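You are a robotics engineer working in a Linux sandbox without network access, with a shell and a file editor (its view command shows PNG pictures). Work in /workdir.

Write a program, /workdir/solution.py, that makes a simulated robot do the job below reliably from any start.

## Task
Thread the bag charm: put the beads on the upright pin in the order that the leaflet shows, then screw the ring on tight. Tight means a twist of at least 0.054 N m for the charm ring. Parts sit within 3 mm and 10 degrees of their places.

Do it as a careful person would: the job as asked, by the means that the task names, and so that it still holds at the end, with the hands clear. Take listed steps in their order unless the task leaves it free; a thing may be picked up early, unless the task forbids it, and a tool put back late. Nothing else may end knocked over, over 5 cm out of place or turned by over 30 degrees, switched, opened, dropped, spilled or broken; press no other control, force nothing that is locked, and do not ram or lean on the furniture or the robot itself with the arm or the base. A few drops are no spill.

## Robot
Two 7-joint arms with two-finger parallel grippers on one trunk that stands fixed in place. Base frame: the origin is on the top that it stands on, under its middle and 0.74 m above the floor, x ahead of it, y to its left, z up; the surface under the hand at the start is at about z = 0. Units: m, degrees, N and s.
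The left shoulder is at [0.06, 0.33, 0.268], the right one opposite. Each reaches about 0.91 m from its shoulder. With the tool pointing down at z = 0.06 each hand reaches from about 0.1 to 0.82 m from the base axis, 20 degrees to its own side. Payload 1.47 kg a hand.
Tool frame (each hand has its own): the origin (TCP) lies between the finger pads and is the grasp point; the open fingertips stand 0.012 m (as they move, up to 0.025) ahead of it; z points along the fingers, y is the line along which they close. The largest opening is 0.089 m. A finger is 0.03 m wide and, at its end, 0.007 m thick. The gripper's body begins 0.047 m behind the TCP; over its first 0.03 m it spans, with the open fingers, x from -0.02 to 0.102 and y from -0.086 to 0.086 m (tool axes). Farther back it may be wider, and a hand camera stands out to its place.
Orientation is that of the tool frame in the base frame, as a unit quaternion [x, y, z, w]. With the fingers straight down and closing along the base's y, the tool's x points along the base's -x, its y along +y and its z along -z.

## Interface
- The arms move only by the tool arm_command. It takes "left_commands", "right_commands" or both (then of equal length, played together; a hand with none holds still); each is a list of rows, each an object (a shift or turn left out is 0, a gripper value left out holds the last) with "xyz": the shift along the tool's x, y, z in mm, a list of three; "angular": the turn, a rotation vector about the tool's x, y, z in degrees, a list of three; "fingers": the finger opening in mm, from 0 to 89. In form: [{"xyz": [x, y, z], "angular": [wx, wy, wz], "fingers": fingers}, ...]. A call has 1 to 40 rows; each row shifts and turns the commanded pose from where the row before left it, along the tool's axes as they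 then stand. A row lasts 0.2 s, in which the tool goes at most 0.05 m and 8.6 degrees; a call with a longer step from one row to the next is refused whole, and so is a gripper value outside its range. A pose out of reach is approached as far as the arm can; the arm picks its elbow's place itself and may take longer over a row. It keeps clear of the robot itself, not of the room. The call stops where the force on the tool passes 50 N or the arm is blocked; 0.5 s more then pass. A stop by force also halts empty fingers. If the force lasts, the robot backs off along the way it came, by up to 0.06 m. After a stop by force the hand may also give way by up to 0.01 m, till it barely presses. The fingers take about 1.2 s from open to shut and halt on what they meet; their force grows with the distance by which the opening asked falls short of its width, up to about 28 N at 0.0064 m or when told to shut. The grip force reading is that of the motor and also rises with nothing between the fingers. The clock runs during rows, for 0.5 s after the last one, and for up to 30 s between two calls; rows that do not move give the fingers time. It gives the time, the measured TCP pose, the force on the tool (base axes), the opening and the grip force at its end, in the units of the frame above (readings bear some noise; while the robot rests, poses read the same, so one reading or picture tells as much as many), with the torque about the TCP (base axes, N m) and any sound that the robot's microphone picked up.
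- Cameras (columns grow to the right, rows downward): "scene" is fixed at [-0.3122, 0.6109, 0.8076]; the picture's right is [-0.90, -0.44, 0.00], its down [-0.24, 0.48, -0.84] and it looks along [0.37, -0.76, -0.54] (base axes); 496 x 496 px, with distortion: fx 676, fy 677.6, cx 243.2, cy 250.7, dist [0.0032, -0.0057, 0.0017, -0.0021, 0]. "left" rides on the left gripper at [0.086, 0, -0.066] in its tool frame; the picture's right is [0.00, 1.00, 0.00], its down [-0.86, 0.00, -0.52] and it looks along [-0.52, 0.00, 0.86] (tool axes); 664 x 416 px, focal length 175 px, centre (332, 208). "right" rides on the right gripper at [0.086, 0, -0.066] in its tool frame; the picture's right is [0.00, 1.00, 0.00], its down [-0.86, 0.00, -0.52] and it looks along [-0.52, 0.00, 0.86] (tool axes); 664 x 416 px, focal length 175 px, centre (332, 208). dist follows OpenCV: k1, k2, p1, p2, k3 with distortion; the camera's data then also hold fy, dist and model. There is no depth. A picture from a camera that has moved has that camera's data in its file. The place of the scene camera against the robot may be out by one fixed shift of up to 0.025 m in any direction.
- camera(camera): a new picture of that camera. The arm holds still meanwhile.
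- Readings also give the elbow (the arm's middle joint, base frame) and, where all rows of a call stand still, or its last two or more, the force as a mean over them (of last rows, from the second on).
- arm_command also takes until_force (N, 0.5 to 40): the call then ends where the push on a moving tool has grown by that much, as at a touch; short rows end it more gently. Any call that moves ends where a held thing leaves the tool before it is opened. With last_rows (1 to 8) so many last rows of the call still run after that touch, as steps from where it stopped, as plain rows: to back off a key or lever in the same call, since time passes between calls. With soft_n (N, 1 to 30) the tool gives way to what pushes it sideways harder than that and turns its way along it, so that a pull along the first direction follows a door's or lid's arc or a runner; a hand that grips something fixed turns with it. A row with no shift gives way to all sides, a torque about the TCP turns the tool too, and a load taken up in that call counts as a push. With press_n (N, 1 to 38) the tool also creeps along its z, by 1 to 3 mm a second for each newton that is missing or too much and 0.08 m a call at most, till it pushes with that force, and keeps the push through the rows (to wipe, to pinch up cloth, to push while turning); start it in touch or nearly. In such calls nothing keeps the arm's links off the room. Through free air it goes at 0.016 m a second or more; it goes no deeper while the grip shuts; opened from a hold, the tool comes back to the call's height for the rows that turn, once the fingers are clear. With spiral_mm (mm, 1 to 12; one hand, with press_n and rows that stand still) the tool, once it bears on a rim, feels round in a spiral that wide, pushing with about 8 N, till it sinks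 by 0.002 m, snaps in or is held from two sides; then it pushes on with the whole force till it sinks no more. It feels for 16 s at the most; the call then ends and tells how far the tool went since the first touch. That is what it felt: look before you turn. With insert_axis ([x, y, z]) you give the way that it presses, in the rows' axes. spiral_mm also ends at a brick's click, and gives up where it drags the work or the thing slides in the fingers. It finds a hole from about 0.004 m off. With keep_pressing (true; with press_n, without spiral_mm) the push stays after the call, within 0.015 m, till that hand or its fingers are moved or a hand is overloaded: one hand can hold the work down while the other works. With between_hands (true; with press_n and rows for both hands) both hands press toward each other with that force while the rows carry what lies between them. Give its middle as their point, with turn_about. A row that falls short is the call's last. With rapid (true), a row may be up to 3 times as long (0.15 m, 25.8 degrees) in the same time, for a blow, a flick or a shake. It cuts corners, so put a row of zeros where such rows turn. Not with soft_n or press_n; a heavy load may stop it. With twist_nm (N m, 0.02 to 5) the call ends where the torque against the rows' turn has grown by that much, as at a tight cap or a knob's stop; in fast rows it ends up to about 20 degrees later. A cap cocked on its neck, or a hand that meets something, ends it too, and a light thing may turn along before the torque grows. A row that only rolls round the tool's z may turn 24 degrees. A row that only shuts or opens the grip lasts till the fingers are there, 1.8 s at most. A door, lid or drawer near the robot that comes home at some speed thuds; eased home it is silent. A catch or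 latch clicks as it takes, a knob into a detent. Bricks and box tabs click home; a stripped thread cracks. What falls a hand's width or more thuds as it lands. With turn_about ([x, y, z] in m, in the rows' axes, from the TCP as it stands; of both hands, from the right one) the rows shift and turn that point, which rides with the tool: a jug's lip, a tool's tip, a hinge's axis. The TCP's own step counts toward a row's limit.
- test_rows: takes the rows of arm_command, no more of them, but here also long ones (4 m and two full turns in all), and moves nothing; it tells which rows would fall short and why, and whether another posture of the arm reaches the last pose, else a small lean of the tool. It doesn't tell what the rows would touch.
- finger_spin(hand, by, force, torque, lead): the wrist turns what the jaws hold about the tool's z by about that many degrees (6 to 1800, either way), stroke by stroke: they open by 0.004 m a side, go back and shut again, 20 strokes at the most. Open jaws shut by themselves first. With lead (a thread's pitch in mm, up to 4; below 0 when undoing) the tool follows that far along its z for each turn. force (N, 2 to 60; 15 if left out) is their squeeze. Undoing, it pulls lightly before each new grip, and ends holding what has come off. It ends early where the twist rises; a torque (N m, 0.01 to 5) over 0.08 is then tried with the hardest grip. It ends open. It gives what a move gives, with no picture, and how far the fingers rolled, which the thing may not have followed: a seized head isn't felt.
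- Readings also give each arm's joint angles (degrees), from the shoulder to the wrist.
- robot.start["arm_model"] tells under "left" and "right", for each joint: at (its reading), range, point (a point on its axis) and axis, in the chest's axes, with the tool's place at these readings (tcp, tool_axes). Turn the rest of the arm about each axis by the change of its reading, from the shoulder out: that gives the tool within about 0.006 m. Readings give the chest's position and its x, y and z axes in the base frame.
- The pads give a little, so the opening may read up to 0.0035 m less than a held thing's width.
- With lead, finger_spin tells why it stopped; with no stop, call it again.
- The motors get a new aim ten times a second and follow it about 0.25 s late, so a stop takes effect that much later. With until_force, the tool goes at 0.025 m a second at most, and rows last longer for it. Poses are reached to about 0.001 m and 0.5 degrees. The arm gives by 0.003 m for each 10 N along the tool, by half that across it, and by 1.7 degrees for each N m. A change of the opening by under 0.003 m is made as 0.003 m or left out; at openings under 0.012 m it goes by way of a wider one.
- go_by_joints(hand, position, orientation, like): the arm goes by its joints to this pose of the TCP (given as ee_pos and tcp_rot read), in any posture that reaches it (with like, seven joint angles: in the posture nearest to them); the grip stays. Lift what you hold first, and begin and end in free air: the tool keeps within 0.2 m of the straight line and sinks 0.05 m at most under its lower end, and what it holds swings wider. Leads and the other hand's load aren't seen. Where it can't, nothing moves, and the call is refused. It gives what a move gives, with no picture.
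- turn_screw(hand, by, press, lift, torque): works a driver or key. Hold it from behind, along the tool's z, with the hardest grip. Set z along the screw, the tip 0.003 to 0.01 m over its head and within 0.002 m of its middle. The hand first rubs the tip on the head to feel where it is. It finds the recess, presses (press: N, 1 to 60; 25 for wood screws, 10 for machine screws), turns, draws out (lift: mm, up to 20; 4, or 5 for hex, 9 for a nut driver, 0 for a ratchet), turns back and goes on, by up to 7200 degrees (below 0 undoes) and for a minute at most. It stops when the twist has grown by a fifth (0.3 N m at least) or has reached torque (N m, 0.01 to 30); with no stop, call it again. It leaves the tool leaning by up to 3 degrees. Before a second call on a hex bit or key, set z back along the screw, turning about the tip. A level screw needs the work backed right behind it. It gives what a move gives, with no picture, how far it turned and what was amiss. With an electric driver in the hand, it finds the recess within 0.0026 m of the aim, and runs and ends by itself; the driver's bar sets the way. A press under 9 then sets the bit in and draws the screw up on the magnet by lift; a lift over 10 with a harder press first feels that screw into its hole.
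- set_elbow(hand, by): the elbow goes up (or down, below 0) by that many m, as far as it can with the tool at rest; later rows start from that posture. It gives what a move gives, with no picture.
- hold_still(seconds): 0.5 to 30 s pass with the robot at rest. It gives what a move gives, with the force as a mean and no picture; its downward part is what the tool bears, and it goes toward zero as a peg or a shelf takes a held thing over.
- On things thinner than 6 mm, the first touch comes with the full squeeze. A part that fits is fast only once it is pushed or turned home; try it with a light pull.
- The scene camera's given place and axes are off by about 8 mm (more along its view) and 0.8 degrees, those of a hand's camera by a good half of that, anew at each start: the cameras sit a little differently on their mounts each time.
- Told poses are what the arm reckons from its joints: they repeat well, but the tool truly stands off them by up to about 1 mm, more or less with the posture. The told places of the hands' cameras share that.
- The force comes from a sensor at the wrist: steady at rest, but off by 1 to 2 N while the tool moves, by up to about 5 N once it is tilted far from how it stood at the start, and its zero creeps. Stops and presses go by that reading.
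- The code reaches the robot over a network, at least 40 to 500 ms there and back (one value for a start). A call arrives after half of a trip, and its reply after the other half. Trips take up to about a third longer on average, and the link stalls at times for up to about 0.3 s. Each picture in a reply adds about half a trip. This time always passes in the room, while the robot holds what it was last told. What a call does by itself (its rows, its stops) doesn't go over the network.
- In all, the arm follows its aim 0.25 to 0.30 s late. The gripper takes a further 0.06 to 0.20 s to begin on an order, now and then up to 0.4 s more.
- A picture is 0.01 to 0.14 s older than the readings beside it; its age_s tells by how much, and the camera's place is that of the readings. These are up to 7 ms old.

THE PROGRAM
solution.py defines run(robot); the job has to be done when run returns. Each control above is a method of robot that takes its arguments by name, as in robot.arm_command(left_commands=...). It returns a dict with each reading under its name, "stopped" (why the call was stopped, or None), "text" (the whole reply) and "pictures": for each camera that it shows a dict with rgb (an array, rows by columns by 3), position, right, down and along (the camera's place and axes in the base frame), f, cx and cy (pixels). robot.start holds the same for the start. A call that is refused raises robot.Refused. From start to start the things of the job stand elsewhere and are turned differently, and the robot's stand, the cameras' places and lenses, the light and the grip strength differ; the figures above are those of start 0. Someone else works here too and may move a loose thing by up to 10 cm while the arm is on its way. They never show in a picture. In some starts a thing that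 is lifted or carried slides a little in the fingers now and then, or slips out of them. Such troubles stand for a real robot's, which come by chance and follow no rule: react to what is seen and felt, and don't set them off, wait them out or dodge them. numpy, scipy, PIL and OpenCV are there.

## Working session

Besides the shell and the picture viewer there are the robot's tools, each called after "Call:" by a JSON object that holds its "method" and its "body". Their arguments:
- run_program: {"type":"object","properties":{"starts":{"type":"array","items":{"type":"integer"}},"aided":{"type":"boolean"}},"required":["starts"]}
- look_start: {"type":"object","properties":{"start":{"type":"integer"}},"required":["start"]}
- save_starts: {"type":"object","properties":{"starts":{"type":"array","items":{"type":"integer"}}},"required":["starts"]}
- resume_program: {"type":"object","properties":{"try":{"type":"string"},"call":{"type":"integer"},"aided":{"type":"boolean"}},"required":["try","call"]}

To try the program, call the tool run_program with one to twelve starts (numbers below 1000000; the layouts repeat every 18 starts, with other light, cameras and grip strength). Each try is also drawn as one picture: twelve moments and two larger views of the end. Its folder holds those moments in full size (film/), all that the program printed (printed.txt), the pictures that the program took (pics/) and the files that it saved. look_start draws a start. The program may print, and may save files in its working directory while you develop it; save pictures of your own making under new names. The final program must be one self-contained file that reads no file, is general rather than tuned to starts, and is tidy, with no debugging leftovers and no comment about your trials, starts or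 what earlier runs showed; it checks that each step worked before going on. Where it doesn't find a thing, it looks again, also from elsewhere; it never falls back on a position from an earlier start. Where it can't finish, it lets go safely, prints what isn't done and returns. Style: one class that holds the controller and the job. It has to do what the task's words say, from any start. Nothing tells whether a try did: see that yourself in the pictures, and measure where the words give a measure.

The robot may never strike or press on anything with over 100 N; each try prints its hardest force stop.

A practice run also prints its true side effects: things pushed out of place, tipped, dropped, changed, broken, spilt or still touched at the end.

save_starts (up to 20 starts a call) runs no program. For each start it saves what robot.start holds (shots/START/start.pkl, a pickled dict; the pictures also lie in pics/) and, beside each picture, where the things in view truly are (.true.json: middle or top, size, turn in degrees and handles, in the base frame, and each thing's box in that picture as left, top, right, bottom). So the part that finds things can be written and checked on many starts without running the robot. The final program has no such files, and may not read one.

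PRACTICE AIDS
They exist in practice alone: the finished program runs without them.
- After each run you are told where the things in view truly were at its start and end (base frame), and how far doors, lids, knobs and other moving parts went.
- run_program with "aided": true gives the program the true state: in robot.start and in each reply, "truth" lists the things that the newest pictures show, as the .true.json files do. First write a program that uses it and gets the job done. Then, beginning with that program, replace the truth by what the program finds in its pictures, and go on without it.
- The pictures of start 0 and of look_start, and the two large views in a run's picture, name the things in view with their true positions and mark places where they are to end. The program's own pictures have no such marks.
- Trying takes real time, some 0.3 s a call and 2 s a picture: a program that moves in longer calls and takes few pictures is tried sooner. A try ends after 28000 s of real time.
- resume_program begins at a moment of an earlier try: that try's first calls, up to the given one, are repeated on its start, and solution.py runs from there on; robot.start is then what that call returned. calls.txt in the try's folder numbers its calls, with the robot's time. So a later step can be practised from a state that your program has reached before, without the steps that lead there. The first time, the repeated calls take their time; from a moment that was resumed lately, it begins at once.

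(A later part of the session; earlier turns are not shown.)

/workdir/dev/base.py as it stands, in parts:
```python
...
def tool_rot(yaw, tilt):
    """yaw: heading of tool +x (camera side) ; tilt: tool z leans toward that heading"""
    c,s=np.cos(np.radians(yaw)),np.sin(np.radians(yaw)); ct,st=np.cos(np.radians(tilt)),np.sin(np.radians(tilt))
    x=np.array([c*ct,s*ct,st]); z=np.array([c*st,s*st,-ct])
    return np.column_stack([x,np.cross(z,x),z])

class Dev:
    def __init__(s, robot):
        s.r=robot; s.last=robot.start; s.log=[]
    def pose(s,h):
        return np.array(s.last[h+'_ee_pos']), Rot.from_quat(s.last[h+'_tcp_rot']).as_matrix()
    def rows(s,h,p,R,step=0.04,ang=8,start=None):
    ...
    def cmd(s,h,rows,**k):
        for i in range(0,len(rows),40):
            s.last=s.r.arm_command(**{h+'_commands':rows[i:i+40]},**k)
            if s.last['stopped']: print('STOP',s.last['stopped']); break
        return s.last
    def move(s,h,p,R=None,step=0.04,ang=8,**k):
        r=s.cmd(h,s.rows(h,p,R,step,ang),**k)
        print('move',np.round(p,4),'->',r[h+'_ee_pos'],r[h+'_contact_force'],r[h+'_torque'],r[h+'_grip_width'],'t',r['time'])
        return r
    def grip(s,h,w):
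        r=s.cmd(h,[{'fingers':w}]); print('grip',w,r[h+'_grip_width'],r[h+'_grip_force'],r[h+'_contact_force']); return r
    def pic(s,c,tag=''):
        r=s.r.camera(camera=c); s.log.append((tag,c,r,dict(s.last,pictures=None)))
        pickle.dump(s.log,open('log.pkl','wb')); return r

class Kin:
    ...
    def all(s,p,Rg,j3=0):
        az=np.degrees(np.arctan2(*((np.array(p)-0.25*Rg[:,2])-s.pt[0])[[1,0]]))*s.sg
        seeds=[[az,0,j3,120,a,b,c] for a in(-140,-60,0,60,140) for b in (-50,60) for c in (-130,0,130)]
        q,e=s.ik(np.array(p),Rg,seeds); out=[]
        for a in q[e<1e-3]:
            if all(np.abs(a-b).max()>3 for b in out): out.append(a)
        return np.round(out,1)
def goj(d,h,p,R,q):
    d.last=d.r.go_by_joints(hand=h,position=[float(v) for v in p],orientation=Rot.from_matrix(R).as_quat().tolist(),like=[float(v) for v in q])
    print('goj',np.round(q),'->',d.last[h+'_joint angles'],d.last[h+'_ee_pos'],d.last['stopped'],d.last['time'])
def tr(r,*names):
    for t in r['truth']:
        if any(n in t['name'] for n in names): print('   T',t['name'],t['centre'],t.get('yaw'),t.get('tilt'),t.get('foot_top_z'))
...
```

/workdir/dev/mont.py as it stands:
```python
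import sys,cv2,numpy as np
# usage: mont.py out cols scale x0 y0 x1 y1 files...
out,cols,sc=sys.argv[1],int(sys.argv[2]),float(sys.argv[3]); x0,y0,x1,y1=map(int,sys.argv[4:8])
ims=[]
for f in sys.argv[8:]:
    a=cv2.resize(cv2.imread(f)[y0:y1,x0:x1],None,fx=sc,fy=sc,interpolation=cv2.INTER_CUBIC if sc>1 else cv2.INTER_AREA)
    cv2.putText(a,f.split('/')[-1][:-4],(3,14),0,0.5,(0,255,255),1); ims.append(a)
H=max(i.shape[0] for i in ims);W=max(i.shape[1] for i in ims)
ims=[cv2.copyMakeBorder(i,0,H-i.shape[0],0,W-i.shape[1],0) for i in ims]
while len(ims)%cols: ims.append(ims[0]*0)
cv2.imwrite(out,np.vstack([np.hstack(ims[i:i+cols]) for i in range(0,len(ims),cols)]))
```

```bash
cd /workdir; python3 - <<'E'
s=open('dev/base.py').read()
s=s.replace("s.r=robot; s.last=robot.start; s.log=[]","s.r=robot; s.last=robot.start; s.log=[]; s.c={h:s.pose(h) for h in('left','right')}; np.set_printoptions(suppress=True,linewidth=200)")
s=s.replace("""        r=s.cmd(h,s.rows(h,p,R,step,ang),**k)
        print('move',np.round(p,4),'->',r[h+'_ee_pos'],r[h+'_contact_force'],r[h+'_torque'],r[h+'_grip_width'],'t',r['time'])""",
"""        if R is None: R=s.c[h][1]
        p=np.array(p,float); p0=s.c[h][0]
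        r=s.cmd(h,s.rows(h,p,R,step,ang,start=s.c[h]),**k)
        s.c[h]=(p,R)
        if r['stopped']:
            u=(p-p0)/max(np.linalg.norm(p-p0),1e-9); s.c[h]=(p0+u*(u@(s.pose(h)[0]-p0)),s.pose(h)[1] if 'twist_nm' in k else R)
        print('move',np.round(p,4),'err',np.round((r[h+'_ee_pos']-p)*1000,1),r[h+'_contact_force'],r[h+'_grip_width'],np.round(r[h+'_joint angles']),'t',r['time'],extra(r))""")
s=s.replace("print('STOP',s.last['stopped'])","print('STOP',s.last['stopped'][:70])")
s=s.replace("    print('goj'","    d.c[h]=(np.array(p,float),R)\n    print('goj'")
s+='''
def extra(r):
    return [l for l in r['text'].split('\\n') if not l.startswith(('left_','right_','time','chest','left joints','right joints','stopped in'))] or ''
'''
open('dev/base.py','w').write(s)
E
cat > dev/e4.py <<'E'
def run(robot):
    d=Dev(robot); h='right'; k=Kin(robot.start,h)
    Z=np.array([0,0,1.]); T=40; g=np.array([-0.0107,0,0.0200])
    d.grip(h,30)
    R=tool_rot(90,T); p=np.array([0.13,-0.5,0.2]); q=[q for q in k.all(p,R,20) if q[5]<0][0]; goj(d,h,p,R,q); d.pic(h,'over')
    pin=np.array([0.175,-0.288,0.14]); Rp=tool_rot(110,T)
    d.move(h,pin+Z*0.04-Rp@g,Rp); d.pic(h,'pin'); d.pic('scene')
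    d.move(h,pin+Z*0.015-Rp@g,Rp); d.pic(h,'pin')
    for name,b,y in [('gold',[0.107,-0.448,0.013],90),('teal',[0.096,-0.406,0.013],90)]:
        b=np.array(b); R=tool_rot(y,T)
        d.move(h,b+Z*0.15+[0.03,-0.05,0]-R@g,R)
        d.move(h,b+Z*0.02-R@g,R); d.pic(h,'above')
        r=d.move(h,b-Z*0.006-R@g,R,step=0.001,until_force=3); 
        d.move(h,d.c[h][0]+Z*0.001); d.pic(h,'at'); d.pic('left')
        d.grip(h,0); tr(d.pic(h,'held'),name)
        d.move(h,b+Z*0.15+[0.03,-0.05,0]-R@g,R)
        d.move(h,pin+Z*0.03-Rp@g,Rp)
        d.move(h,pin+Z*0.012-Rp@g,Rp); tr(d.pic(h,'over'),name,'charm pin')
        r=d.move(h,pin-Z*0.012-Rp@g,Rp,step=0.001,until_force=3); tr(d.pic(h,'on'),name,'charm pin')
        if r['stopped']:
            d.move(h,pin+Z*0.03-Rp@g,Rp);d.move(h,b+Z*0.15+[0.03,-0.05,0]-R@g,R);d.move(h,b+Z*0.02-R@g,R);d.move(h,b-R@g,R,step=0.002,until_force=3)
        d.grip(h,30); d.move(h,d.c[h][0]+Z*0.04)
    R=tool_rot(90,T); p=np.array([0.15,-0.45,0.2]);d.move(h,p,R)
    for y in (0,-45,45,90):
      for j3 in (20,40):
        R=tool_rot(y,0); p=pin+Z*0.06
        for q in k.all(p,R,j3):
            if q[5]>0: continue
            print(y,j3,q)
    print(robot.test_rows(right_commands=d.rows(h,pin+Z*0.06,tool_rot(20,0)))['text'])
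    d.move(h,pin+Z*0.06,tool_rot(20,0)); d.pic(h); d.pic('left'); d.pic('scene')
    for s in (1,-1): print(robot.test_rows(right_commands=[{'angular':[0,0,8*s]}]*20)['text'])
E
cat dev/base.py dev/e4.py > solution.py
```

```text
(no output)
```

Call:
{"method": "run_program", "body": {"starts": [5], "aided": true}}

```text
start 5: the program ran to its end; ended at 77 s after 50 calls; force stops 0; side effects: none; picture: runs/006_start5/film.png
truly, at the start (base frame, m): gold flat bead middle [0.197, -0.134, 0.01], turned -91.0 degrees; teal round bead middle [0.096, -0.406, 0.013], turned -81.0 degrees; white round bead middle [0.144, -0.152, 0.013], turned -113.0 degrees; pink square bead middle [0.192, -0.447, 0.013], turned -90.0 degrees; purple round bead middle [0.096, -0.183, 0.013], turned -108.0 degrees; white round bead middle [0.164, -0.396, 0.013], turned -84.0 degrees; red round bead middle [0.2, -0.169, 0.013], turned -92.0 degrees; gold flat bead middle [0.107, -0.448, 0.01], turned -91.0 degrees; charm ring middle [0.203, -0.407, 0.022], turned -93.0 degrees; pink gift box right front ear middle [0.047, -0.776, 0.002], turned to -0.0 degrees (shut 90.0, open 0.0); bag charm leaflet middle [0.367, -0.265, 0.133], turned -87.0 degrees; powder compact middle [0.086, -0.62, 0.009], turned -90.0 degrees; pink gift box wall top middle [0.156, -0.743, 0.002], turned to -0.0 degrees (shut 90.0, open 0.0); pink gift box inner wall middle [0.156, -0.713, 0.002], turned to -0.0 degrees (shut 90.0, open 0.0); pink gift box front wall middle [0.156, -0.774, 0.002], turned to -0.0 degrees (shut 90.0, open 0.0); pink gift box right side middle [0.047, -0.868, 0.002], turned to -0.0 degrees (shut 90.0, open 0.0)
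truly, at the end (base frame, m): gold flat bead middle [0.197, -0.134, 0.01], turned -91.0 degrees; white round bead middle [0.144, -0.152, 0.013], turned -113.0 degrees; pink square bead middle [0.192, -0.447, 0.013], turned -90.0 degrees; purple round bead middle [0.096, -0.183, 0.013], turned -108.0 degrees; white round bead middle [0.164, -0.396, 0.013], turned -84.0 degrees; red round bead middle [0.2, -0.169, 0.013], turned -92.0 degrees; charm ring middle [0.203, -0.407, 0.022], turned -93.0 degrees; bag charm leaflet middle [0.367, -0.265, 0.133], turned -87.0 degrees; black round bead middle [0.156, -0.19, 0.013], turned -90.0 degrees; charm pin middle [0.176, -0.29, 0.073], turned -90.0 degrees
truly, parts that move: pink gift box right front ear turns from 90 (shut) to 0 (open) degrees: -0 at the start, -0 to -0 on the way, -0 at the end; pink gift box wall top turns from 90 (shut) to 0 (open) degrees: -0 at the start, -0 to -0 on the way, -0 at the end; pink gift box inner wall turns from 90 (shut) to 0 (open) degrees: -0 at the start, -0 to -0 on the way, -0 at the end; pink gift box front wall turns from 90 (shut) to 0 (open) degrees: -0 at the start, -0 to -0 on the way, -0 at the end; pink gift box right side turns from 90 (shut) to 0 (open) degrees: -0 at the start, -0 to -0 on the way, -0 at the end
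ut of reach, approached as far as the arm can: row 3 (row 3: the arm would meet the robot's body; short by 0.025 m and 0.0 degrees)"]
move [ 0.096  -0.4107  0.0292] err [ 75.6 138.8 225.7] [0.6, -0.6, -0.1] 0.0299 [  -9.  -23.  -16.  151. -158.  -81.   38.] t 50.1 
move [ 0.096  -0.4107  0.0302] err [ 75.6 138.8 225.9] [0.5, -0.7, -0.1] 0.0299 [  -9.  -23.  -16.  151. -158.  -81.   38.] t 51.1 
grip 0 0.0 22.9 [0.6, -0.6, -0.1]
   T teal round bead [0.096, -0.406, 0.013] -81.0 0 [0.006, 0.02]
move [ 0.126  -0.4607  0.1852] err [ 89.4 153.  226.4] [0.5, -0.7, -0.2] 0.0 [  59.  -42.  -48.  116. -170.  -95.   90.] t 56.3 
move [ 0.1766 -0.2924  0.1922] err [ 30.4 158.9 226.5] [0.4, -0.7, 0.0] 0.0 [  78.  -21.  -44.  110. -154.  -88.   85.] t 58.8 
move [ 0.1766 -0.2924  0.1742] err [ 29.9 159.4 226.7] [0.4, -0.6, 0.0] 0.0 [  77.  -21.  -44.  113. -155.  -86.   83.] t 60.6 
   T teal round bead [0.096, -0.406, 0.013] -81.0 0 [0.006, 0.02]
   T charm pin [0.176, -0.29, 0.073] -90.0 0 [0.006, 0.14]
move [ 0.1766 -0.2924  0.1502] err [ 30.  159.4 227.7] [0.4, -0.7, 0.2] 0.0 [  76.  -21.  -44.  117. -155.  -83.   80.] t 66.9 
   T teal round bead [0.096, -0.406, 0.013] -81.0 0 [0.006, 0.02]
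   T charm pin [0.176, -0.29, 0.073] -90.0 0 [0.006, 0.14]
grip 30 0.0299 0.1 [0.2, -0.6, 0.2]
move [ 0.1766 -0.2924  0.1902] err [ 29.8 159.4 227.5] [0.3, -0.5, -0.1] 0.0299 [  77.  -20.  -43.  110. -154.  -88.   85.] t 70.2 
move [ 0.15 -0.45  0.2 ] err [ 85.  159.2 227.1] [0.5, -0.4, -0.3] 0.0299 [  64.  -37.  -50.  111. -168.  -95.   91.] t 72.0 
0 20 [ -19.5  -43.9   20.   156.1 -165.   -66.8  169.1]
-45 20 [ -19.5  -43.9   20.   156.1 -165.   -66.8 -145.9]
45 20 [ -19.5  -43.9   20.   156.1 -165.   -66.8  124.1]
90 20 [ -19.5  -44.    20.   156.1 -165.   -66.8   79.1]
right hand would fall short: row 13 (row 13: the arm would meet the robot's body; short by 0.009 m and 4.0 degrees; another posture of the arm reaches the last pose)
move [ 0.175 -0.288  0.2  ] err [ 29.9 150.7 226. ] [-0.1, -0.1, -0.4] 0.0299 [   9.  -18.   29.  100. -170.  -95.  175.] t 75.4 ['right hand out of reach, approached as far as the arm can: row 10 (row 10: joint 6, 7 at its end (1 is at the shoulder); short by 0.007 m and 4.0 degrees)']
right hand would fall short: row 1, 2, 3, 4, 5, 6, 7, 8, 9, 10, 11, 12, 13, 14, 15, 16, 17, 18, 19, 20 (row 1: joint 6, 7 at its end (1 is at the shoulder); short by 0.002 m and 4.0 degrees; another posture of the arm reaches the last pose)
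every row is in reach
```

```bash
cd /workdir/runs/006_start5; cat printed.txt | cut -c1-330; ls pics/*.png
```

```text
grip 30 0.0299 0.1 [0.0, 0.1, 0.0]
goj [ -96.   12.   20.  127. -175.  -81.   12.] -> [-91.5, 11.7, 14.7, 127.0, -174.1, -80.9, 10.8] [0.1294, -0.4996, 0.1999] None 6.4
move [ 0.1766 -0.2924  0.2022] err [-0.4  0.1 -0.3] [0.8, -0.7, -0.5] 0.0299 [ -32.  -12.   -3.  153. -158.  -74.   22.] t 9.9 
move [ 0.1766 -0.2924  0.1772] err [0.3 0.3 2.3] [0.5, -0.8, 0.2] 0.0299 [ -32.   -8.   -3.  155. -158.  -70.   20.] t 11.6 
move [ 0.137  -0.5027  0.1852] err [ 39.9 210.1  -5.7] [0.6, -0.7, 0.1] 0.0299 [ -32.   -8.   -3.  155. -158.  -70.   20.] t 13.0 ["right hand out of reach, approached as far as the arm can: row 1 (row 1: the arm would meet the robot's body; short by 0.036 m and 3.0 degrees)"]
move [ 0.107  -0.4527  0.0552] err [ 69.9 160.1 124.3] [0.5, -0.6, 0.2] 0.0299 [ -32.   -8.   -3.  155. -158.  -70.   20.] t 14.1 ["right hand out of reach, approached as far as the arm can: row 1 (row 1: the arm would meet the robot's body; short by 0.036 m and 0.0 degrees)"]
move [ 0.107  -0.4527  0.0292] err [ 69.9 160.  148.5] [0.5, -0.7, 0.1] 0.0299 [ -32.   -8.   -3.  155. -158.  -69.   20.] t 20.5 
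move [ 0.107  -0.4527  0.0302] err [ 69.9 160.3 148.2] [0.6, -0.6, 0.1] 0.0299 [ -32.   -8.   -3.  155. -158.  -69.   20.] t 21.6 
grip 0 0.0 21.6 [0.5, -0.5, 0.1]
   T gold flat bead [0.197, -0.134, 0.01] -91.0 0 [0.006, 0.014]
   T gold flat bead [0.107, -0.448, 0.01] -91.0 0 [0.006, 0.014]
move [ 0.137  -0.5027  0.1852] err [ 84.8 173.6 148.6] [0.5, -0.8, -0.3] 0.0 [  -5.  -14.  -24.  129. -160.  -95.   40.] t 26.3 
move [ 0.1766 -0.2924  0.1922] err [ 11.6 174.1 148.6] [0.5, -0.8, 0.1] 0.0 [  12.  -16.    7.  128. -141.  -86.   59.] t 29.1 
move [ 0.1766 -0.2924  0.1742] err [ 10.7 174.9 148.9] [0.5, -0.9, 0.1] 0.0 [  12.  -15.    7.  131. -141.  -84.   57.] t 30.8 
   T gold flat bead [0.197, -0.134, 0.01] -91.0 0 [0.006, 0.014]
   T gold flat bead [0.107, -0.448, 0.01] -91.0 0 [0.006, 0.014]
   T charm pin [0.176, -0.29, 0.073] -90.0 0 [0.006, 0.14]
move [ 0.1766 -0.2924  0.1502] err [ 10.9 174.3 149.6] [0.5, -0.8, 0.0] 0.0 [  12.  -14.    6.  134. -141.  -80.   54.] t 37.0 
   T gold flat bead [0.197, -0.134, 0.01] -91.0 0 [0.006, 0.014]
   T gold flat bead [0.107, -0.448, 0.01] -91.0 0 [0.006, 0.014]
   T charm pin [0.176, -0.29, 0.073] -90.0 0 [0.006, 0.14]
grip 30 0.0299 0.0 [0.6, -0.7, 0.1]
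move [ 0.1766 -0.2924  0.1902] err [ 11.  174.  149.9] [0.6, -0.7, 0.0] 0.0299 [  12.  -16.    7.  128. -141.  -86.   59.] t 40.2 
move [ 0.126  -0.4607  0.1852] err [ 70.7 167.5 149.4] [0.7, -0.6, -0.2] 0.0299 [  -4.  -22.  -19.  135. -157.  -93.   45.] t 42.2 
move [ 0.096  -0.4107  0.0552] err [ 75.4 138.6 205. ] [0.5, -0.7, 0.0] 0.0299 [  -3.  -24.  -21.  150. -159.  -81.   41.] t 43.7 ["right hand out of reach, approached as far as the arm can: row 3 (row 3: the arm would meet the robot's body; short by 0.025 m and 0.0 degrees)"]
move [ 0.096  -0.4107  0.0292] err [ 75.6 138.8 225.7] [0.6, -0.6, -0.1] 0.0299 [  -9.  -23.  -16.  151. -158.  -81.   38.] t 50.1 
move [ 0.096  -0.4107  0.0302] err [ 75.6 138.8 225.9] [0.5, -0.7, -0.1] 0.0299 [  -9.  -23.  -16.  151. -158.  -81.   38.] t 51.1 
grip 0 0.0 22.9 [0.6, -0.6, -0.1]
   T teal round bead [0.096, -0.406, 0.013] -81.0 0 [0.006, 0.02]
move [ 0.126  -0.4607  0.1852] err [ 89.4 153.  226.4] [0.5, -0.7, -0.2] 0.0 [  59.  -42.  -48.  116. -170.  -95.   90.] t 56.3 
move [ 0.1766 -0.2924  0.1922] err [ 30.4 158.9 226.5] [0.4, -0.7, 0.0] 0.0 [  78.  -21.  -44.  110. -154.  -88.   85.] t 58.8 
move [ 0.1766 -0.2924  0.1742] err [ 29.9 159.4 226.7] [0.4, -0.6, 0.0] 0.0 [  77.  -21.  -44.  113. -155.  -86.   83.] t 60.6 
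   T teal round bead [0.096, -0.406, 0.013] -81.0 0 [0.006, 0.02]
   T charm pin [0.176, -0.29, 0.073] -90.0 0 [0.006, 0.14]
move [ 0.1766 -0.2924  0.1502] err [ 30.  159.4 227.7] [0.4, -0.7, 0.2] 0.0 [  76.  -21.  -44.  117. -155.  -83.   80.] t 66.9 
   T teal round bead [0.096, -0.406, 0.013] -81.0 0 [0.006, 0.02]
   T charm pin [0.176, -0.29, 0.073] -90.0 0 [0.006, 0.14]
grip 30 0.0299 0.1 [0.2, -0.6, 0.2]
move [ 0.1766 -0.2924  0.1902] err [ 29.8 159.4 227.5] [0.3, -0.5, -0.1] 0.0299 [  77.  -20.  -43.  110. -154.  -88.   85.] t 70.2 
move [ 0.15 -0.45  0.2 ] err [ 85.  159.2 227.1] [0.5, -0.4, -0.3] 0.0299 [  64.  -37.  -50.  111. -168.  -95.   91.] t 72.0 
0 20 [ -19.5  -43.9   20.   156.1 -165.   -66.8  169.1]
-45 20 [ -19.5  -43.9   20.   156.1 -165.   -66.8 -145.9]
45 20 [ -19.5  -43.9   20.   156.1 -165.   -66.8  124.1]
90 20 [ -19.5  -44.    20.   156.1 -165.   -66.8   79.1]
right hand would fall short: row 13 (row 13: the arm would meet the robot's body; short by 0.009 m and 4.0 degrees; another posture of the arm reaches the last pose)
move [ 0.175 -0.288  0.2  ] err [ 29.9 150.7 226. ] [-0.1, -0.1, -0.4] 0.0299 [   9.  -18.   29.  100. -170.  -95.  175.] t 75.4 ['right hand out of reach, approached as far as the arm can: row 10 (row 10: joint 6, 7 at its end (1 is at the shoulder); short by 0.007 m and 4.0 degrees)']
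right hand would fall short: row 1, 2, 3, 4, 5, 6, 7, 8, 9, 10, 11, 12, 13, 14, 15, 16, 17, 18, 19, 20 (row 1: joint 6, 7 at its end (1 is at the shoulder); short by 0.002 m and 4.0 degrees; another posture of the arm reaches the last pose)
every row is in reach
pics/000_left.png
pics/000_right.png
pics/000_scene.png
pics/004_right.png
pics/006_right.png
pics/007_scene.png
pics/009_right.png
pics/012_right.png
pics/016_right.png
pics/017_left.png
pics/019_right.png
pics/024_right.png
pics/027_right.png
pics/033_right.png
pics/037_right.png
pics/038_left.png
pics/040_right.png
pics/045_right.png
pics/048_right.png
pics/055_right.png
pics/056_left.png
pics/057_scene.png
```

```bash
cd /workdir/runs/006_start5/pics; python3 ../../../dev/mont.py /workdir/pics/a.png 2 1.1 0 0 664 496 007_scene.png 017_left.png 004_right.png 009_right.png
```

```text
(no output)
```

View /workdir/pics/a.png

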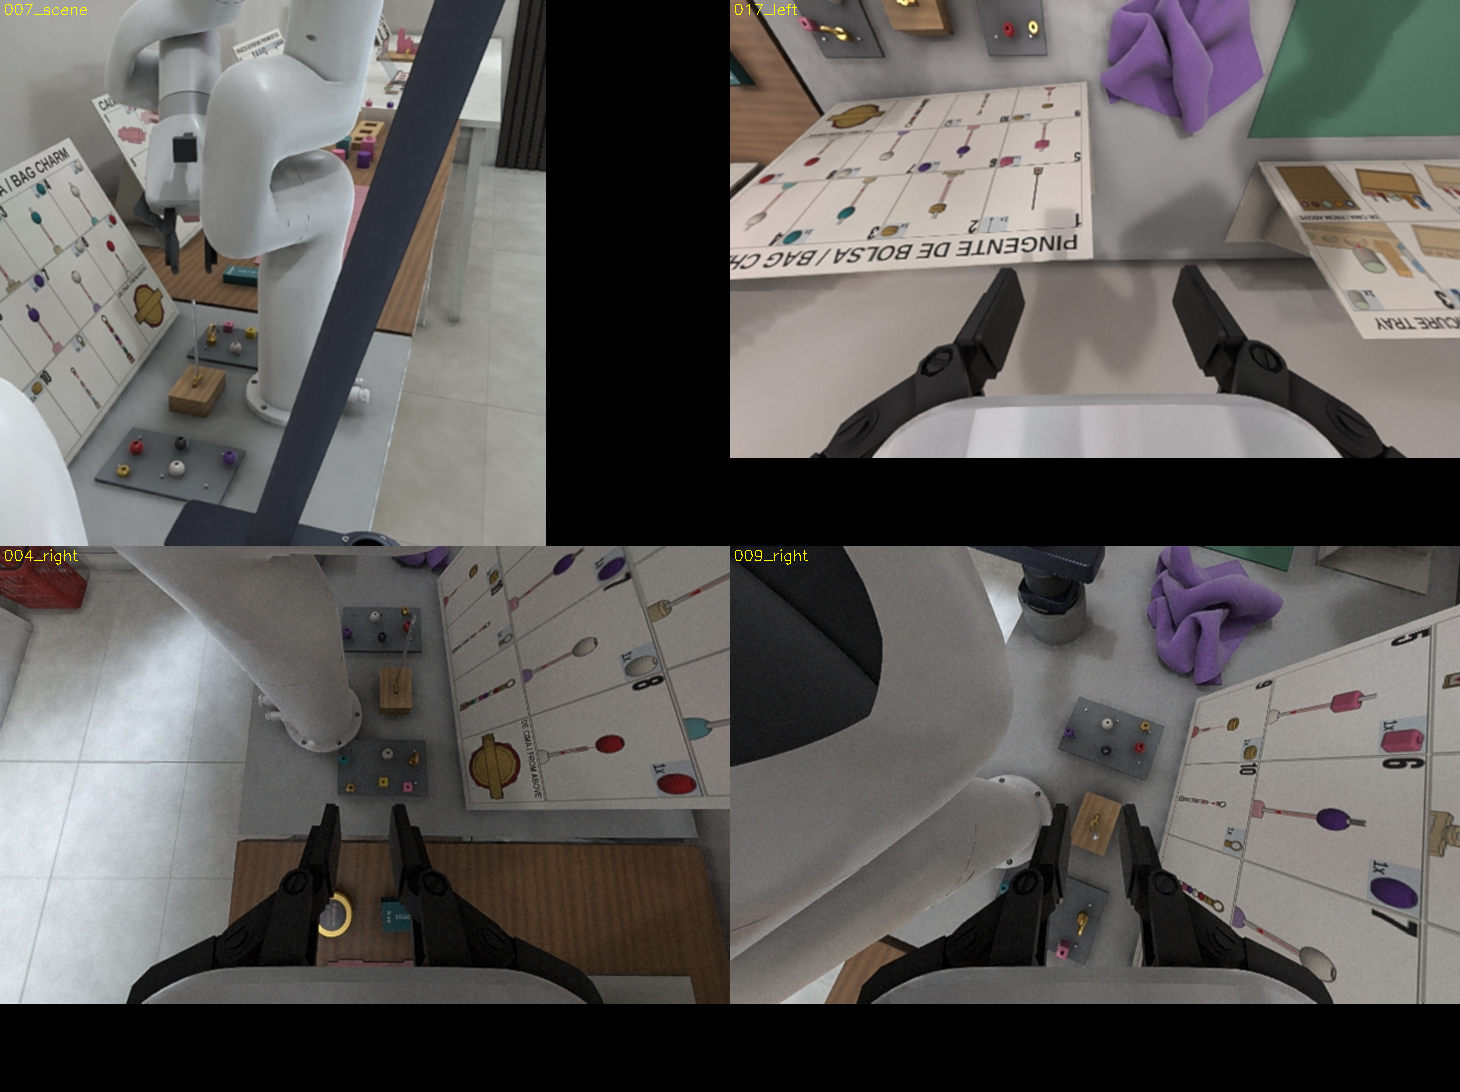

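```bash
cd /workdir; cat > dev/e5.py <<'E'
def run(robot):
    d=Dev(robot); h='left'; k=Kin(robot.start,h); Z=np.array([0,0,1.])
    R=tool_rot(-45,0); d.move(h,[0.37,0.45,0.42])
    p=[0.5,0.25,0.4]; goj(d,h,p,R,k.all(p,R)[0])
    d.grip(h,30)
    b=np.array([0.56,0.412,0.0]); R=tool_rot(43,0); pin=np.array([0.504,0.33,0.14])
    d.move(h,b+Z*0.2,tool_rot(-47,0)); d.move(h,b+Z*0.07); d.pic(h,'side')
    d.move(h,b+Z*0.07,R); d.pic(h,'edge')
    d.move(h,b+Z*0.045,R); d.grip(h,0); tr(d.pic(h,'held'),'ring')
    d.move(h,b+Z*0.21); R=tool_rot(30,0); d.move(h,pin+Z*0.07,R); d.move(h,pin+Z*0.045,R);tr(d.pic(h,'over'),'charm ring','charm pin')
    d.move(h,pin+Z*0.025,R,step=0.001,until_force=3);tr(d.pic(h,'on'),'charm ring','charm pin')
    for s in range(8):
        for i in range(2):
            r=d.cmd(h,[{'angular':[0,0,10]}]*9,press_n=2,twist_nm=0.1)
            print(r[h+'_ee_pos'],r[h+'_contact_force'],r[h+'_torque'],r[h+'_joint angles'][6],extra(r)); 
            if r['stopped']: break
        tr(d.pic(h,'turn'),'charm ring','charm pin')
        if r['stopped']: break
        d.grip(h,40); d.cmd(h,[{'angular':[0,0,-20]}]*9); d.grip(h,0)
    d.grip(h,40); d.cmd(h,[{'xyz':[0,0,-30]}]); tr(d.pic(h,'end'),'charm ring','charm pin')
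E
cat dev/base.py dev/e5.py > solution.py
```

```text
(no output)
```

Call:
{"method": "run_program", "body": {"starts": [1], "aided": true}}

```text
start 1: the program ran to its end; ended at 115 s after 65 calls; force stops 0; side effects: none; picture: runs/007_start1/film.png
truly, at the start (base frame, m): gold flat bead middle [0.447, 0.186, 0.01], turned 63.0 degrees; teal round bead middle [0.633, 0.342, 0.013], turned 51.0 degrees; white round bead middle [0.398, 0.214, 0.013], turned 59.0 degrees; pink square bead middle [0.587, 0.468, 0.013], turned 44.0 degrees; purple round bead middle [0.486, 0.218, 0.013], turned 45.0 degrees; white round bead middle [0.603, 0.394, 0.013], turned 45.0 degrees; red round bead middle [0.398, 0.274, 0.013], turned 49.0 degrees; gold flat bead middle [0.65, 0.382, 0.01], turned 47.0 degrees; charm ring middle [0.56, 0.412, 0.022], turned 43.0 degrees; bag charm leaflet middle [0.334, 0.491, 0.133], turned 40.0 degrees; charm pin middle [0.504, 0.33, 0.073], turned 45.0 degrees; nail buffer block middle [0.338, -0.083, 0.045], turned 45.0 degrees; black round bead middle [0.448, 0.245, 0.013], turned 45.0 degrees; pink polish bottle middle [0.288, -0.132, 0.035], turned 45.0 degrees; yellow square bead middle [0.624, 0.422, 0.013], turned 45.0 degrees
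truly, at the end (base frame, m): gold flat bead middle [0.447, 0.186, 0.01], turned 63.0 degrees; teal round bead middle [0.633, 0.342, 0.013], turned 51.0 degrees; white round bead middle [0.398, 0.214, 0.013], turned 59.0 degrees; pink square bead middle [0.587, 0.468, 0.013], turned 44.0 degrees; purple round bead middle [0.486, 0.218, 0.013], turned 45.0 degrees; white round bead middle [0.603, 0.394, 0.013], turned 45.0 degrees; red round bead middle [0.398, 0.274, 0.013], turned 49.0 degrees; gold flat bead middle [0.65, 0.382, 0.01], turned 47.0 degrees; charm ring middle [0.504, 0.33, 0.15], turned 33.0 degrees; charm pin middle [0.504, 0.33, 0.073], turned 46.0 degrees; black round bead middle [0.448, 0.245, 0.013], turned 45.0 degrees; yellow square bead middle [0.624, 0.422, 0.013], turned 45.0 degrees; bag charm leaflet middle [0.334, 0.491, 0.133], turned 40.0 degrees; mascara carton middle [0.716, 0.585, 0.009], turned 48.0 degrees; powder compact middle [0.801, 0.5, 0.009], turned 45.0 degrees; nail buffer block middle [0.338, -0.083, 0.045], turned 45.0 degrees
truly, parts that move: pink gift box inner wall turns from 90 (shut) to 0 (open) degrees: -0 at the start, -0 to -0 on the way, -0 at the end
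073] 44.0 0 [0.006, 0.14]
grip 40 0.04 0.0 [0.1, -0.1, 0.1]
grip 0 0.0036 23.2 [0.3, 0.1, 0.0]
[0.5046, 0.3299, 0.1739] [-0.4, 0.0, 2.6] [0.0, 0.03, 0.01] -59.8 
[0.5042, 0.3299, 0.1738] [0.2, 0.2, 0.6] [-0.04, 0.01, 0.0] -149.6 
   T charm ring [0.504, 0.33, 0.152] 30.0 0 [0.135, 0.168]
   T charm pin [0.504, 0.33, 0.073] 44.0 0 [0.006, 0.14]
grip 40 0.04 0.1 [0.1, 0.1, 0.0]
grip 0 0.0036 22.8 [0.1, -0.1, 0.1]
[0.5042, 0.33, 0.173] [0.2, 0.1, 0.5] [-0.03, 0.0, -0.01] -59.7 
[0.504, 0.3299, 0.1728] [0.2, 0.3, 0.6] [-0.02, 0.0, 0.01] -149.7 
   T charm ring [0.504, 0.33, 0.152] -150.0 0 [0.135, 0.168]
   T charm pin [0.504, 0.33, 0.073] 44.0 0 [0.006, 0.14]
grip 40 0.04 0.1 [0.1, 0.0, -0.1]
grip 0 0.0036 22.8 [0.1, 0.0, 0.0]
[0.5043, 0.3299, 0.1722] [-0.4, -0.1, 2.5] [0.02, 0.05, 0.01] -60.2 
[0.5044, 0.3299, 0.172] [-0.3, -0.1, 2.4] [0.01, 0.05, 0.0] -149.9 
   T charm ring [0.504, 0.33, 0.151] 30.0 0 [0.135, 0.168]
   T charm pin [0.504, 0.33, 0.073] 44.0 0 [0.006, 0.14]
grip 40 0.04 0.0 [0.3, -0.1, -0.1]
grip 0 0.0036 22.6 [0.3, 0.1, -0.1]
[0.5044, 0.3298, 0.1714] [0.2, 0.0, 0.3] [-0.02, 0.02, -0.01] -59.8 
[0.5042, 0.3298, 0.1712] [-0.3, -0.1, 2.5] [0.0, 0.04, 0.01] -150.1 
   T charm ring [0.504, 0.33, 0.151] -150.0 0 [0.134, 0.167]
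   T charm pin [0.504, 0.33, 0.073] 44.0 0 [0.006, 0.14]
grip 40 0.04 0.0 [0.1, -0.1, 0.0]
grip 0 0.0036 23.2 [0.2, -0.1, -0.2]
[0.5042, 0.3304, 0.1702] [0.2, -0.1, 0.3] [0.0, 0.01, 0.0] -59.9 
[0.504, 0.3302, 0.1701] [0.4, -0.1, 0.3] [-0.01, 0.02, 0.01] -149.9 
   T charm ring [0.504, 0.33, 0.15] 30.0 0 [0.134, 0.167]
   T charm pin [0.504, 0.33, 0.073] 44.0 0 [0.006, 0.14]
grip 40 0.04 0.0 [0.2, 0.1, -0.1]
grip 0 0.0036 22.3 [0.3, -0.1, 1.4]
[0.5039, 0.33, 0.1701] [0.3, 0.0, 0.5] [0.01, 0.03, 0.0] -60.0 
[0.5043, 0.3298, 0.1699] [0.0, 0.3, 2.4] [-0.01, 0.03, 0.0] -149.9 
   T charm ring [0.504, 0.33, 0.15] -150.0 0 [0.134, 0.166]
   T charm pin [0.504, 0.33, 0.073] 44.0 0 [0.006, 0.14]
grip 40 0.04 0.1 [0.1, 0.0, 0.0]
grip 0 0.0036 22.8 [0.4, 0.2, 2.4]
[0.5042, 0.3302, 0.1697] [0.3, 0.0, 0.6] [-0.02, 0.02, 0.01] -60.1 
STOP stopped in row 9 (left hand): the torque grew by the amount asked; the
[0.5044, 0.3302, 0.1695] [0.2, 0.0, 0.4] [-0.01, 0.01, -0.07] -146.5 
   T charm ring [0.504, 0.33, 0.15] 34.0 0 [0.133, 0.166]
   T charm pin [0.504, 0.33, 0.073] 46.0 0 [0.006, 0.14]
grip 40 0.04 0.1 [0.2, 0.1, -0.2]
   T charm ring [0.504, 0.33, 0.15] 33.0 0 [0.133, 0.166]
   T charm pin [0.504, 0.33, 0.073] 46.0 0 [0.006, 0.14]
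```

```bash
cd /workdir/runs/007_start1; cat printed.txt | cut -c1-250; cd pics;  python3 ../../../dev/mont.py /workdir/pics/a.png 6 3 292 170 372 290 $(ls *left.png | tail -n +2)
```

```text
move [0.37 0.45 0.42] err [-0.1 -0.8  0.1] [0.2, 0.2, -0.3] 0.0888 [-59. -29.  26. 109.  12.  97. 145.] t 1.1 
goj [ 10.  -4.   0.  94.   0.  91. -35.] -> [3.7, -4.3, 6.3, 93.4, 0.5, 91.0, -35.2] [0.5, 0.2493, 0.4002] None 5.5
grip 30 0.0295 0.0 [0.1, 0.0, -0.1]
move [0.56  0.412 0.2  ] err [-0.3  0.7 -0.7] [0.7, 0.2, 0.2] 0.0295 [ -0.   9. -10. 111.   2.  60. -58.] t 9.6 
move [0.56  0.412 0.07 ] err [ 0.1 -0.1  0.4] [0.2, 0.1, 0.0] 0.0295 [ -1.  20.  -8. 120.   4.  41. -59.] t 11.2 
move [0.56  0.412 0.07 ] err [-0.1  0.3 -0.5] [0.0, -0.1, 0.0] 0.0295 [ 12.  21. -22. 119.  12.  41.  25.] t 14.7 
move [0.56  0.412 0.045] err [ 0.2 -0.1  0.1] [0.3, 0.0, 0.2] 0.0295 [ 11.  24. -21. 120.  14.  38.  24.] t 15.9 
grip 0 0.0036 23.0 [0.1, 0.2, 0.0]
   T charm ring [0.56, 0.412, 0.022] 43.0 0 [0.006, 0.039]
move [0.56  0.412 0.21 ] err [-0.8 -0.4 -0.2] [0.1, -0.1, -0.2] 0.0036 [ 14.   8. -24. 110.   4.  62.  31.] t 19.6 
move [0.504 0.33  0.21 ] err [-0.2 -0.2  0.2] [0.1, -0.3, 0.1] 0.0036 [ 19.  -4. -19. 124.  -2.  60.  31.] t 20.9 
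move [0.504 0.33  0.185] err [ 0.4  0.2 -0.2] [0.2, 0.2, 0.0] 0.0036 [ 19.  -2. -19. 126.  -1.  55.  31.] t 21.9 
   T charm ring [0.504, 0.33, 0.163] 30.0 0 [0.146, 0.179]
   T charm pin [0.504, 0.33, 0.073] 45.0 0 [0.006, 0.14]
STOP stopped in row 13 (left hand): the force on the tool changed by as muc
move [0.504 0.33  0.165] err [ 0.3 -0.1  9.8] [0.0, 0.0, 0.4] 0.0036 [ 19.  -1. -19. 127.  -1.  54.  31.] t 25.6 
   T charm ring [0.504, 0.33, 0.153] 30.0 0 [0.136, 0.169]
   T charm pin [0.504, 0.33, 0.073] 45.0 0 [0.006, 0.14]
[0.5045, 0.3299, 0.1747] [-0.3, 0.2, 2.6] [0.01, 0.04, 0.0] -59.5 
[0.5044, 0.3299, 0.1745] [0.2, 0.0, 0.7] [0.0, 0.02, 0.0] -149.5 
   T charm ring [0.504, 0.33, 0.152] -150.0 0 [0.136, 0.169]
   T charm pin [0.504, 0.33, 0.073] 44.0 0 [0.006, 0.14]
grip 40 0.04 0.0 [0.1, -0.1, 0.1]
grip 0 0.0036 23.2 [0.3, 0.1, 0.0]
[0.5046, 0.3299, 0.1739] [-0.4, 0.0, 2.6] [0.0, 0.03, 0.01] -59.8 
[0.5042, 0.3299, 0.1738] [0.2, 0.2, 0.6] [-0.04, 0.01, 0.0] -149.6 
   T charm ring [0.504, 0.33, 0.152] 30.0 0 [0.135, 0.168]
   T charm pin [0.504, 0.33, 0.073] 44.0 0 [0.006, 0.14]
grip 40 0.04 0.1 [0.1, 0.1, 0.0]
grip 0 0.0036 22.8 [0.1, -0.1, 0.1]
[0.5042, 0.33, 0.173] [0.2, 0.1, 0.5] [-0.03, 0.0, -0.01] -59.7 
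[0.504, 0.3299, 0.1728] [0.2, 0.3, 0.6] [-0.02, 0.0, 0.01] -149.7 
   T charm ring [0.504, 0.33, 0.152] -150.0 0 [0.135, 0.168]
   T charm pin [0.504, 0.33, 0.073] 44.0 0 [0.006, 0.14]
grip 40 0.04 0.1 [0.1, 0.0, -0.1]
grip 0 0.0036 22.8 [0.1, 0.0, 0.0]
[0.5043, 0.3299, 0.1722] [-0.4, -0.1, 2.5] [0.02, 0.05, 0.01] -60.2 
[0.5044, 0.3299, 0.172] [-0.3, -0.1, 2.4] [0.01, 0.05, 0.0] -149.9 
   T charm ring [0.504, 0.33, 0.151] 30.0 0 [0.135, 0.168]
   T charm pin [0.504, 0.33, 0.073] 44.0 0 [0.006, 0.14]
grip 40 0.04 0.0 [0.3, -0.1, -0.1]
grip 0 0.0036 22.6 [0.3, 0.1, -0.1]
[0.5044, 0.3298, 0.1714] [0.2, 0.0, 0.3] [-0.02, 0.02, -0.01] -59.8 
[0.5042, 0.3298, 0.1712] [-0.3, -0.1, 2.5] [0.0, 0.04, 0.01] -150.1 
   T charm ring [0.504, 0.33, 0.151] -150.0 0 [0.134, 0.167]
   T charm pin [0.504, 0.33, 0.073] 44.0 0 [0.006, 0.14]
grip 40 0.04 0.0 [0.1, -0.1, 0.0]
grip 0 0.0036 23.2 [0.2, -0.1, -0.2]
[0.5042, 0.3304, 0.1702] [0.2, -0.1, 0.3] [0.0, 0.01, 0.0] -59.9 
[0.504, 0.3302, 0.1701] [0.4, -0.1, 0.3] [-0.01, 0.02, 0.01] -149.9 
   T charm ring [0.504, 0.33, 0.15] 30.0 0 [0.134, 0.167]
   T charm pin [0.504, 0.33, 0.073] 44.0 0 [0.006, 0.14]
grip 40 0.04 0.0 [0.2, 0.1, -0.1]
grip 0 0.0036 22.3 [0.3, -0.1, 1.4]
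[0.5039, 0.33, 0.1701] [0.3, 0.0, 0.5] [0.01, 0.03, 0.0] -60.0 
[0.5043, 0.3298, 0.1699] [0.0, 0.3, 2.4] [-0.01, 0.03, 0.0] -149.9 
   T charm ring [0.504, 0.33, 0.15] -150.0 0 [0.134, 0.166]
   T charm pin [0.504, 0.33, 0.073] 44.0 0 [0.006, 0.14]
grip 40 0.04 0.1 [0.1, 0.0, 0.0]
grip 0 0.0036 22.8 [0.4, 0.2, 2.4]
[0.5042, 0.3302, 0.1697] [0.3, 0.0, 0.6] [-0.02, 0.02, 0.01] -60.1 
STOP stopped in row 9 (left hand): the torque grew by the amount asked; the
[0.5044, 0.3302, 0.1695] [0.2, 0.0, 0.4] [-0.01, 0.01, -0.07] -146.5 
   T charm ring [0.504, 0.33, 0.15] 34.0 0 [0.133, 0.166]
   T charm pin [0.504, 0.33, 0.073] 46.0 0 [0.006, 0.14]
grip 40 0.04 0.1 [0.2, 0.1, -0.2]
   T charm ring [0.504, 0.33, 0.15] 33.0 0 [0.133, 0.166]
   T charm pin [0.504, 0.33, 0.073] 46.0 0 [0.006, 0.14]
```

View /workdir/pics/a.png

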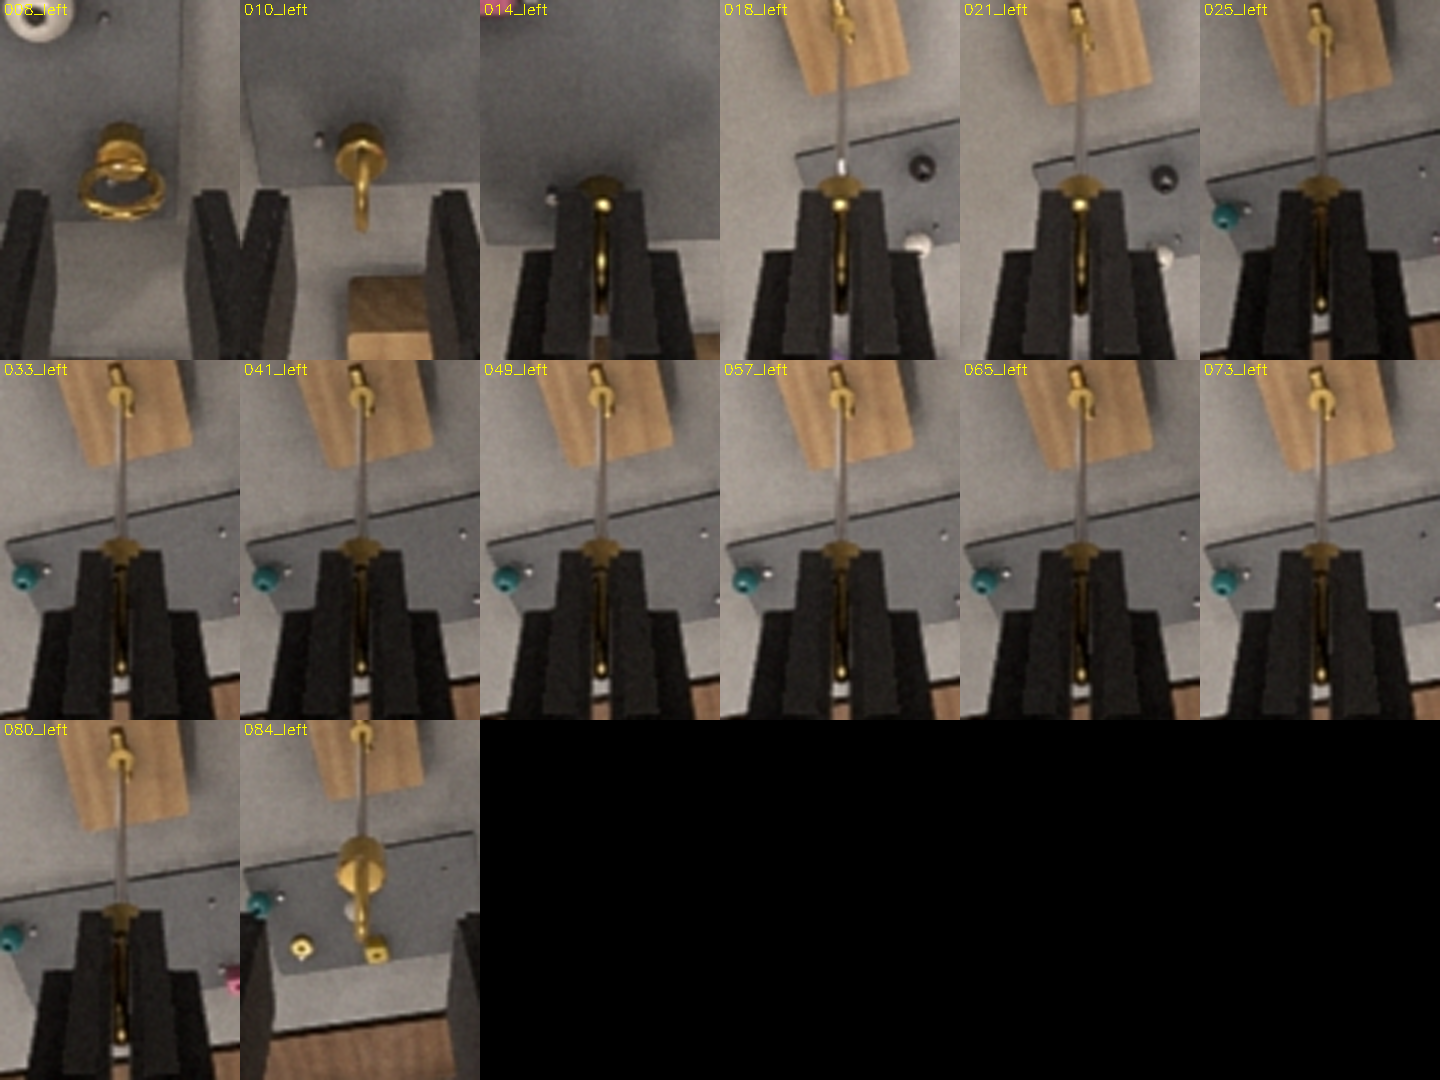

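```bash
cd /workdir; cat > dev/e6.py <<'E'
def run(robot):
    d=Dev(robot); h='left'; k=Kin(robot.start,h); Z=np.array([0,0,1.])
    T=40; g=np.array([-0.0107,0,0.0200])
    Rp=tool_rot(90,T); d.move(h,[0.37,0.45,0.42])
    p=[0.5,0.2,0.35]; goj(d,h,p,Rp,[q for q in k.all(p,Rp) if q[5]>0][0])
    d.grip(h,30); pin=np.array([0.504,0.33,0.14])
    for name,b,y in [('gold',[0.447,0.186,0.013],90),('purple',[0.486,0.218,0.013],90),('pink sq',[0.587,0.468,0.013],134),('teal',[0.633,0.342,0.013],90)]:
        b=np.array(b); R=tool_rot(y,T)
        d.move(h,b+Z*0.16-R@g,R)
        d.move(h,b+Z*0.02-R@g,R); d.pic(h,'above')
        r=d.move(h,b-Z*0.006-R@g,R,step=0.001,until_force=3); 
        d.move(h,d.c[h][0]+Z*0.0015); d.pic(h,'at')
        d.grip(h,0); tr(d.pic(h,'held'),name)
        d.move(h,b+Z*0.16-R@g,R)
        d.move(h,pin+Z*0.03-Rp@g,Rp)
        d.move(h,pin+Z*0.012-Rp@g,Rp); tr(d.pic(h,'over'),name,'charm pin')
        r=d.move(h,pin-Z*0.012-Rp@g,Rp,step=0.001,until_force=3); tr(d.pic(h,'on'),name,'charm pin')
        if r['stopped']:
            d.move(h,pin+Z*0.03-Rp@g,Rp);d.move(h,b+Z*0.16-R@g,R);d.move(h,b+Z*0.02-R@g,R);d.move(h,b-R@g,R,step=0.002,until_force=3)
        else: d.move(h,pin-Z*0.1-Rp@g,Rp,step=0.004,until_force=3)
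        tr(d.pic(h,'on'),name,'charm pin')
        d.grip(h,30); p=d.c[h][0].copy(); p[2]=0.2; d.move(h,p)
    b=np.array([0.56,0.412,0.0]); R=tool_rot(43,0)
    d.move(h,b+Z*0.2,R); d.move(h,b+Z*0.07,R)
    d.move(h,b+Z*0.045,R); d.grip(h,0)
    d.move(h,b+Z*0.21); R=tool_rot(-20,0); d.move(h,pin+Z*0.07,R); d.move(h,pin+Z*0.045,R)
    d.move(h,pin+Z*0.025,R,step=0.001,until_force=3); d.grip(h,40); robot.hold_still(seconds=3); tr(d.pic(h,'on'),'charm ring','charm pin'); d.grip(h,0)
    for s in range(20):
        r=d.cmd(h,[{'angular':[0,0,10],'xyz':[0,0,0.02]}]*9,twist_nm=0.03)
        print(r[h+'_ee_pos'],r[h+'_contact_force'],r[h+'_torque'],r[h+'_joint angles'][6],extra(r)); 
        if r['stopped']: break
        if s%4==0: tr(d.pic(h,'turn'),'charm ring','charm pin')
        d.grip(h,40); d.cmd(h,[{'angular':[0,0,-18]}]*5); d.grip(h,0)
    for s in range(16):
        tr(d.pic('scene','turn'),'charm ring','charm pin')
        r=d.cmd(h,[{'angular':[0,0,3]},{},{}]); print(r[h+'_torque'],r[h+'_joint angles'][6],r[h+'_grip_width'],extra(r))
    d.grip(h,40); d.cmd(h,[{'xyz':[0,0,-30]}]); tr(d.pic(h,'end'),'charm ring','charm pin')
E
cat dev/base.py dev/e6.py > solution.py
```

```text
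(no output)
```

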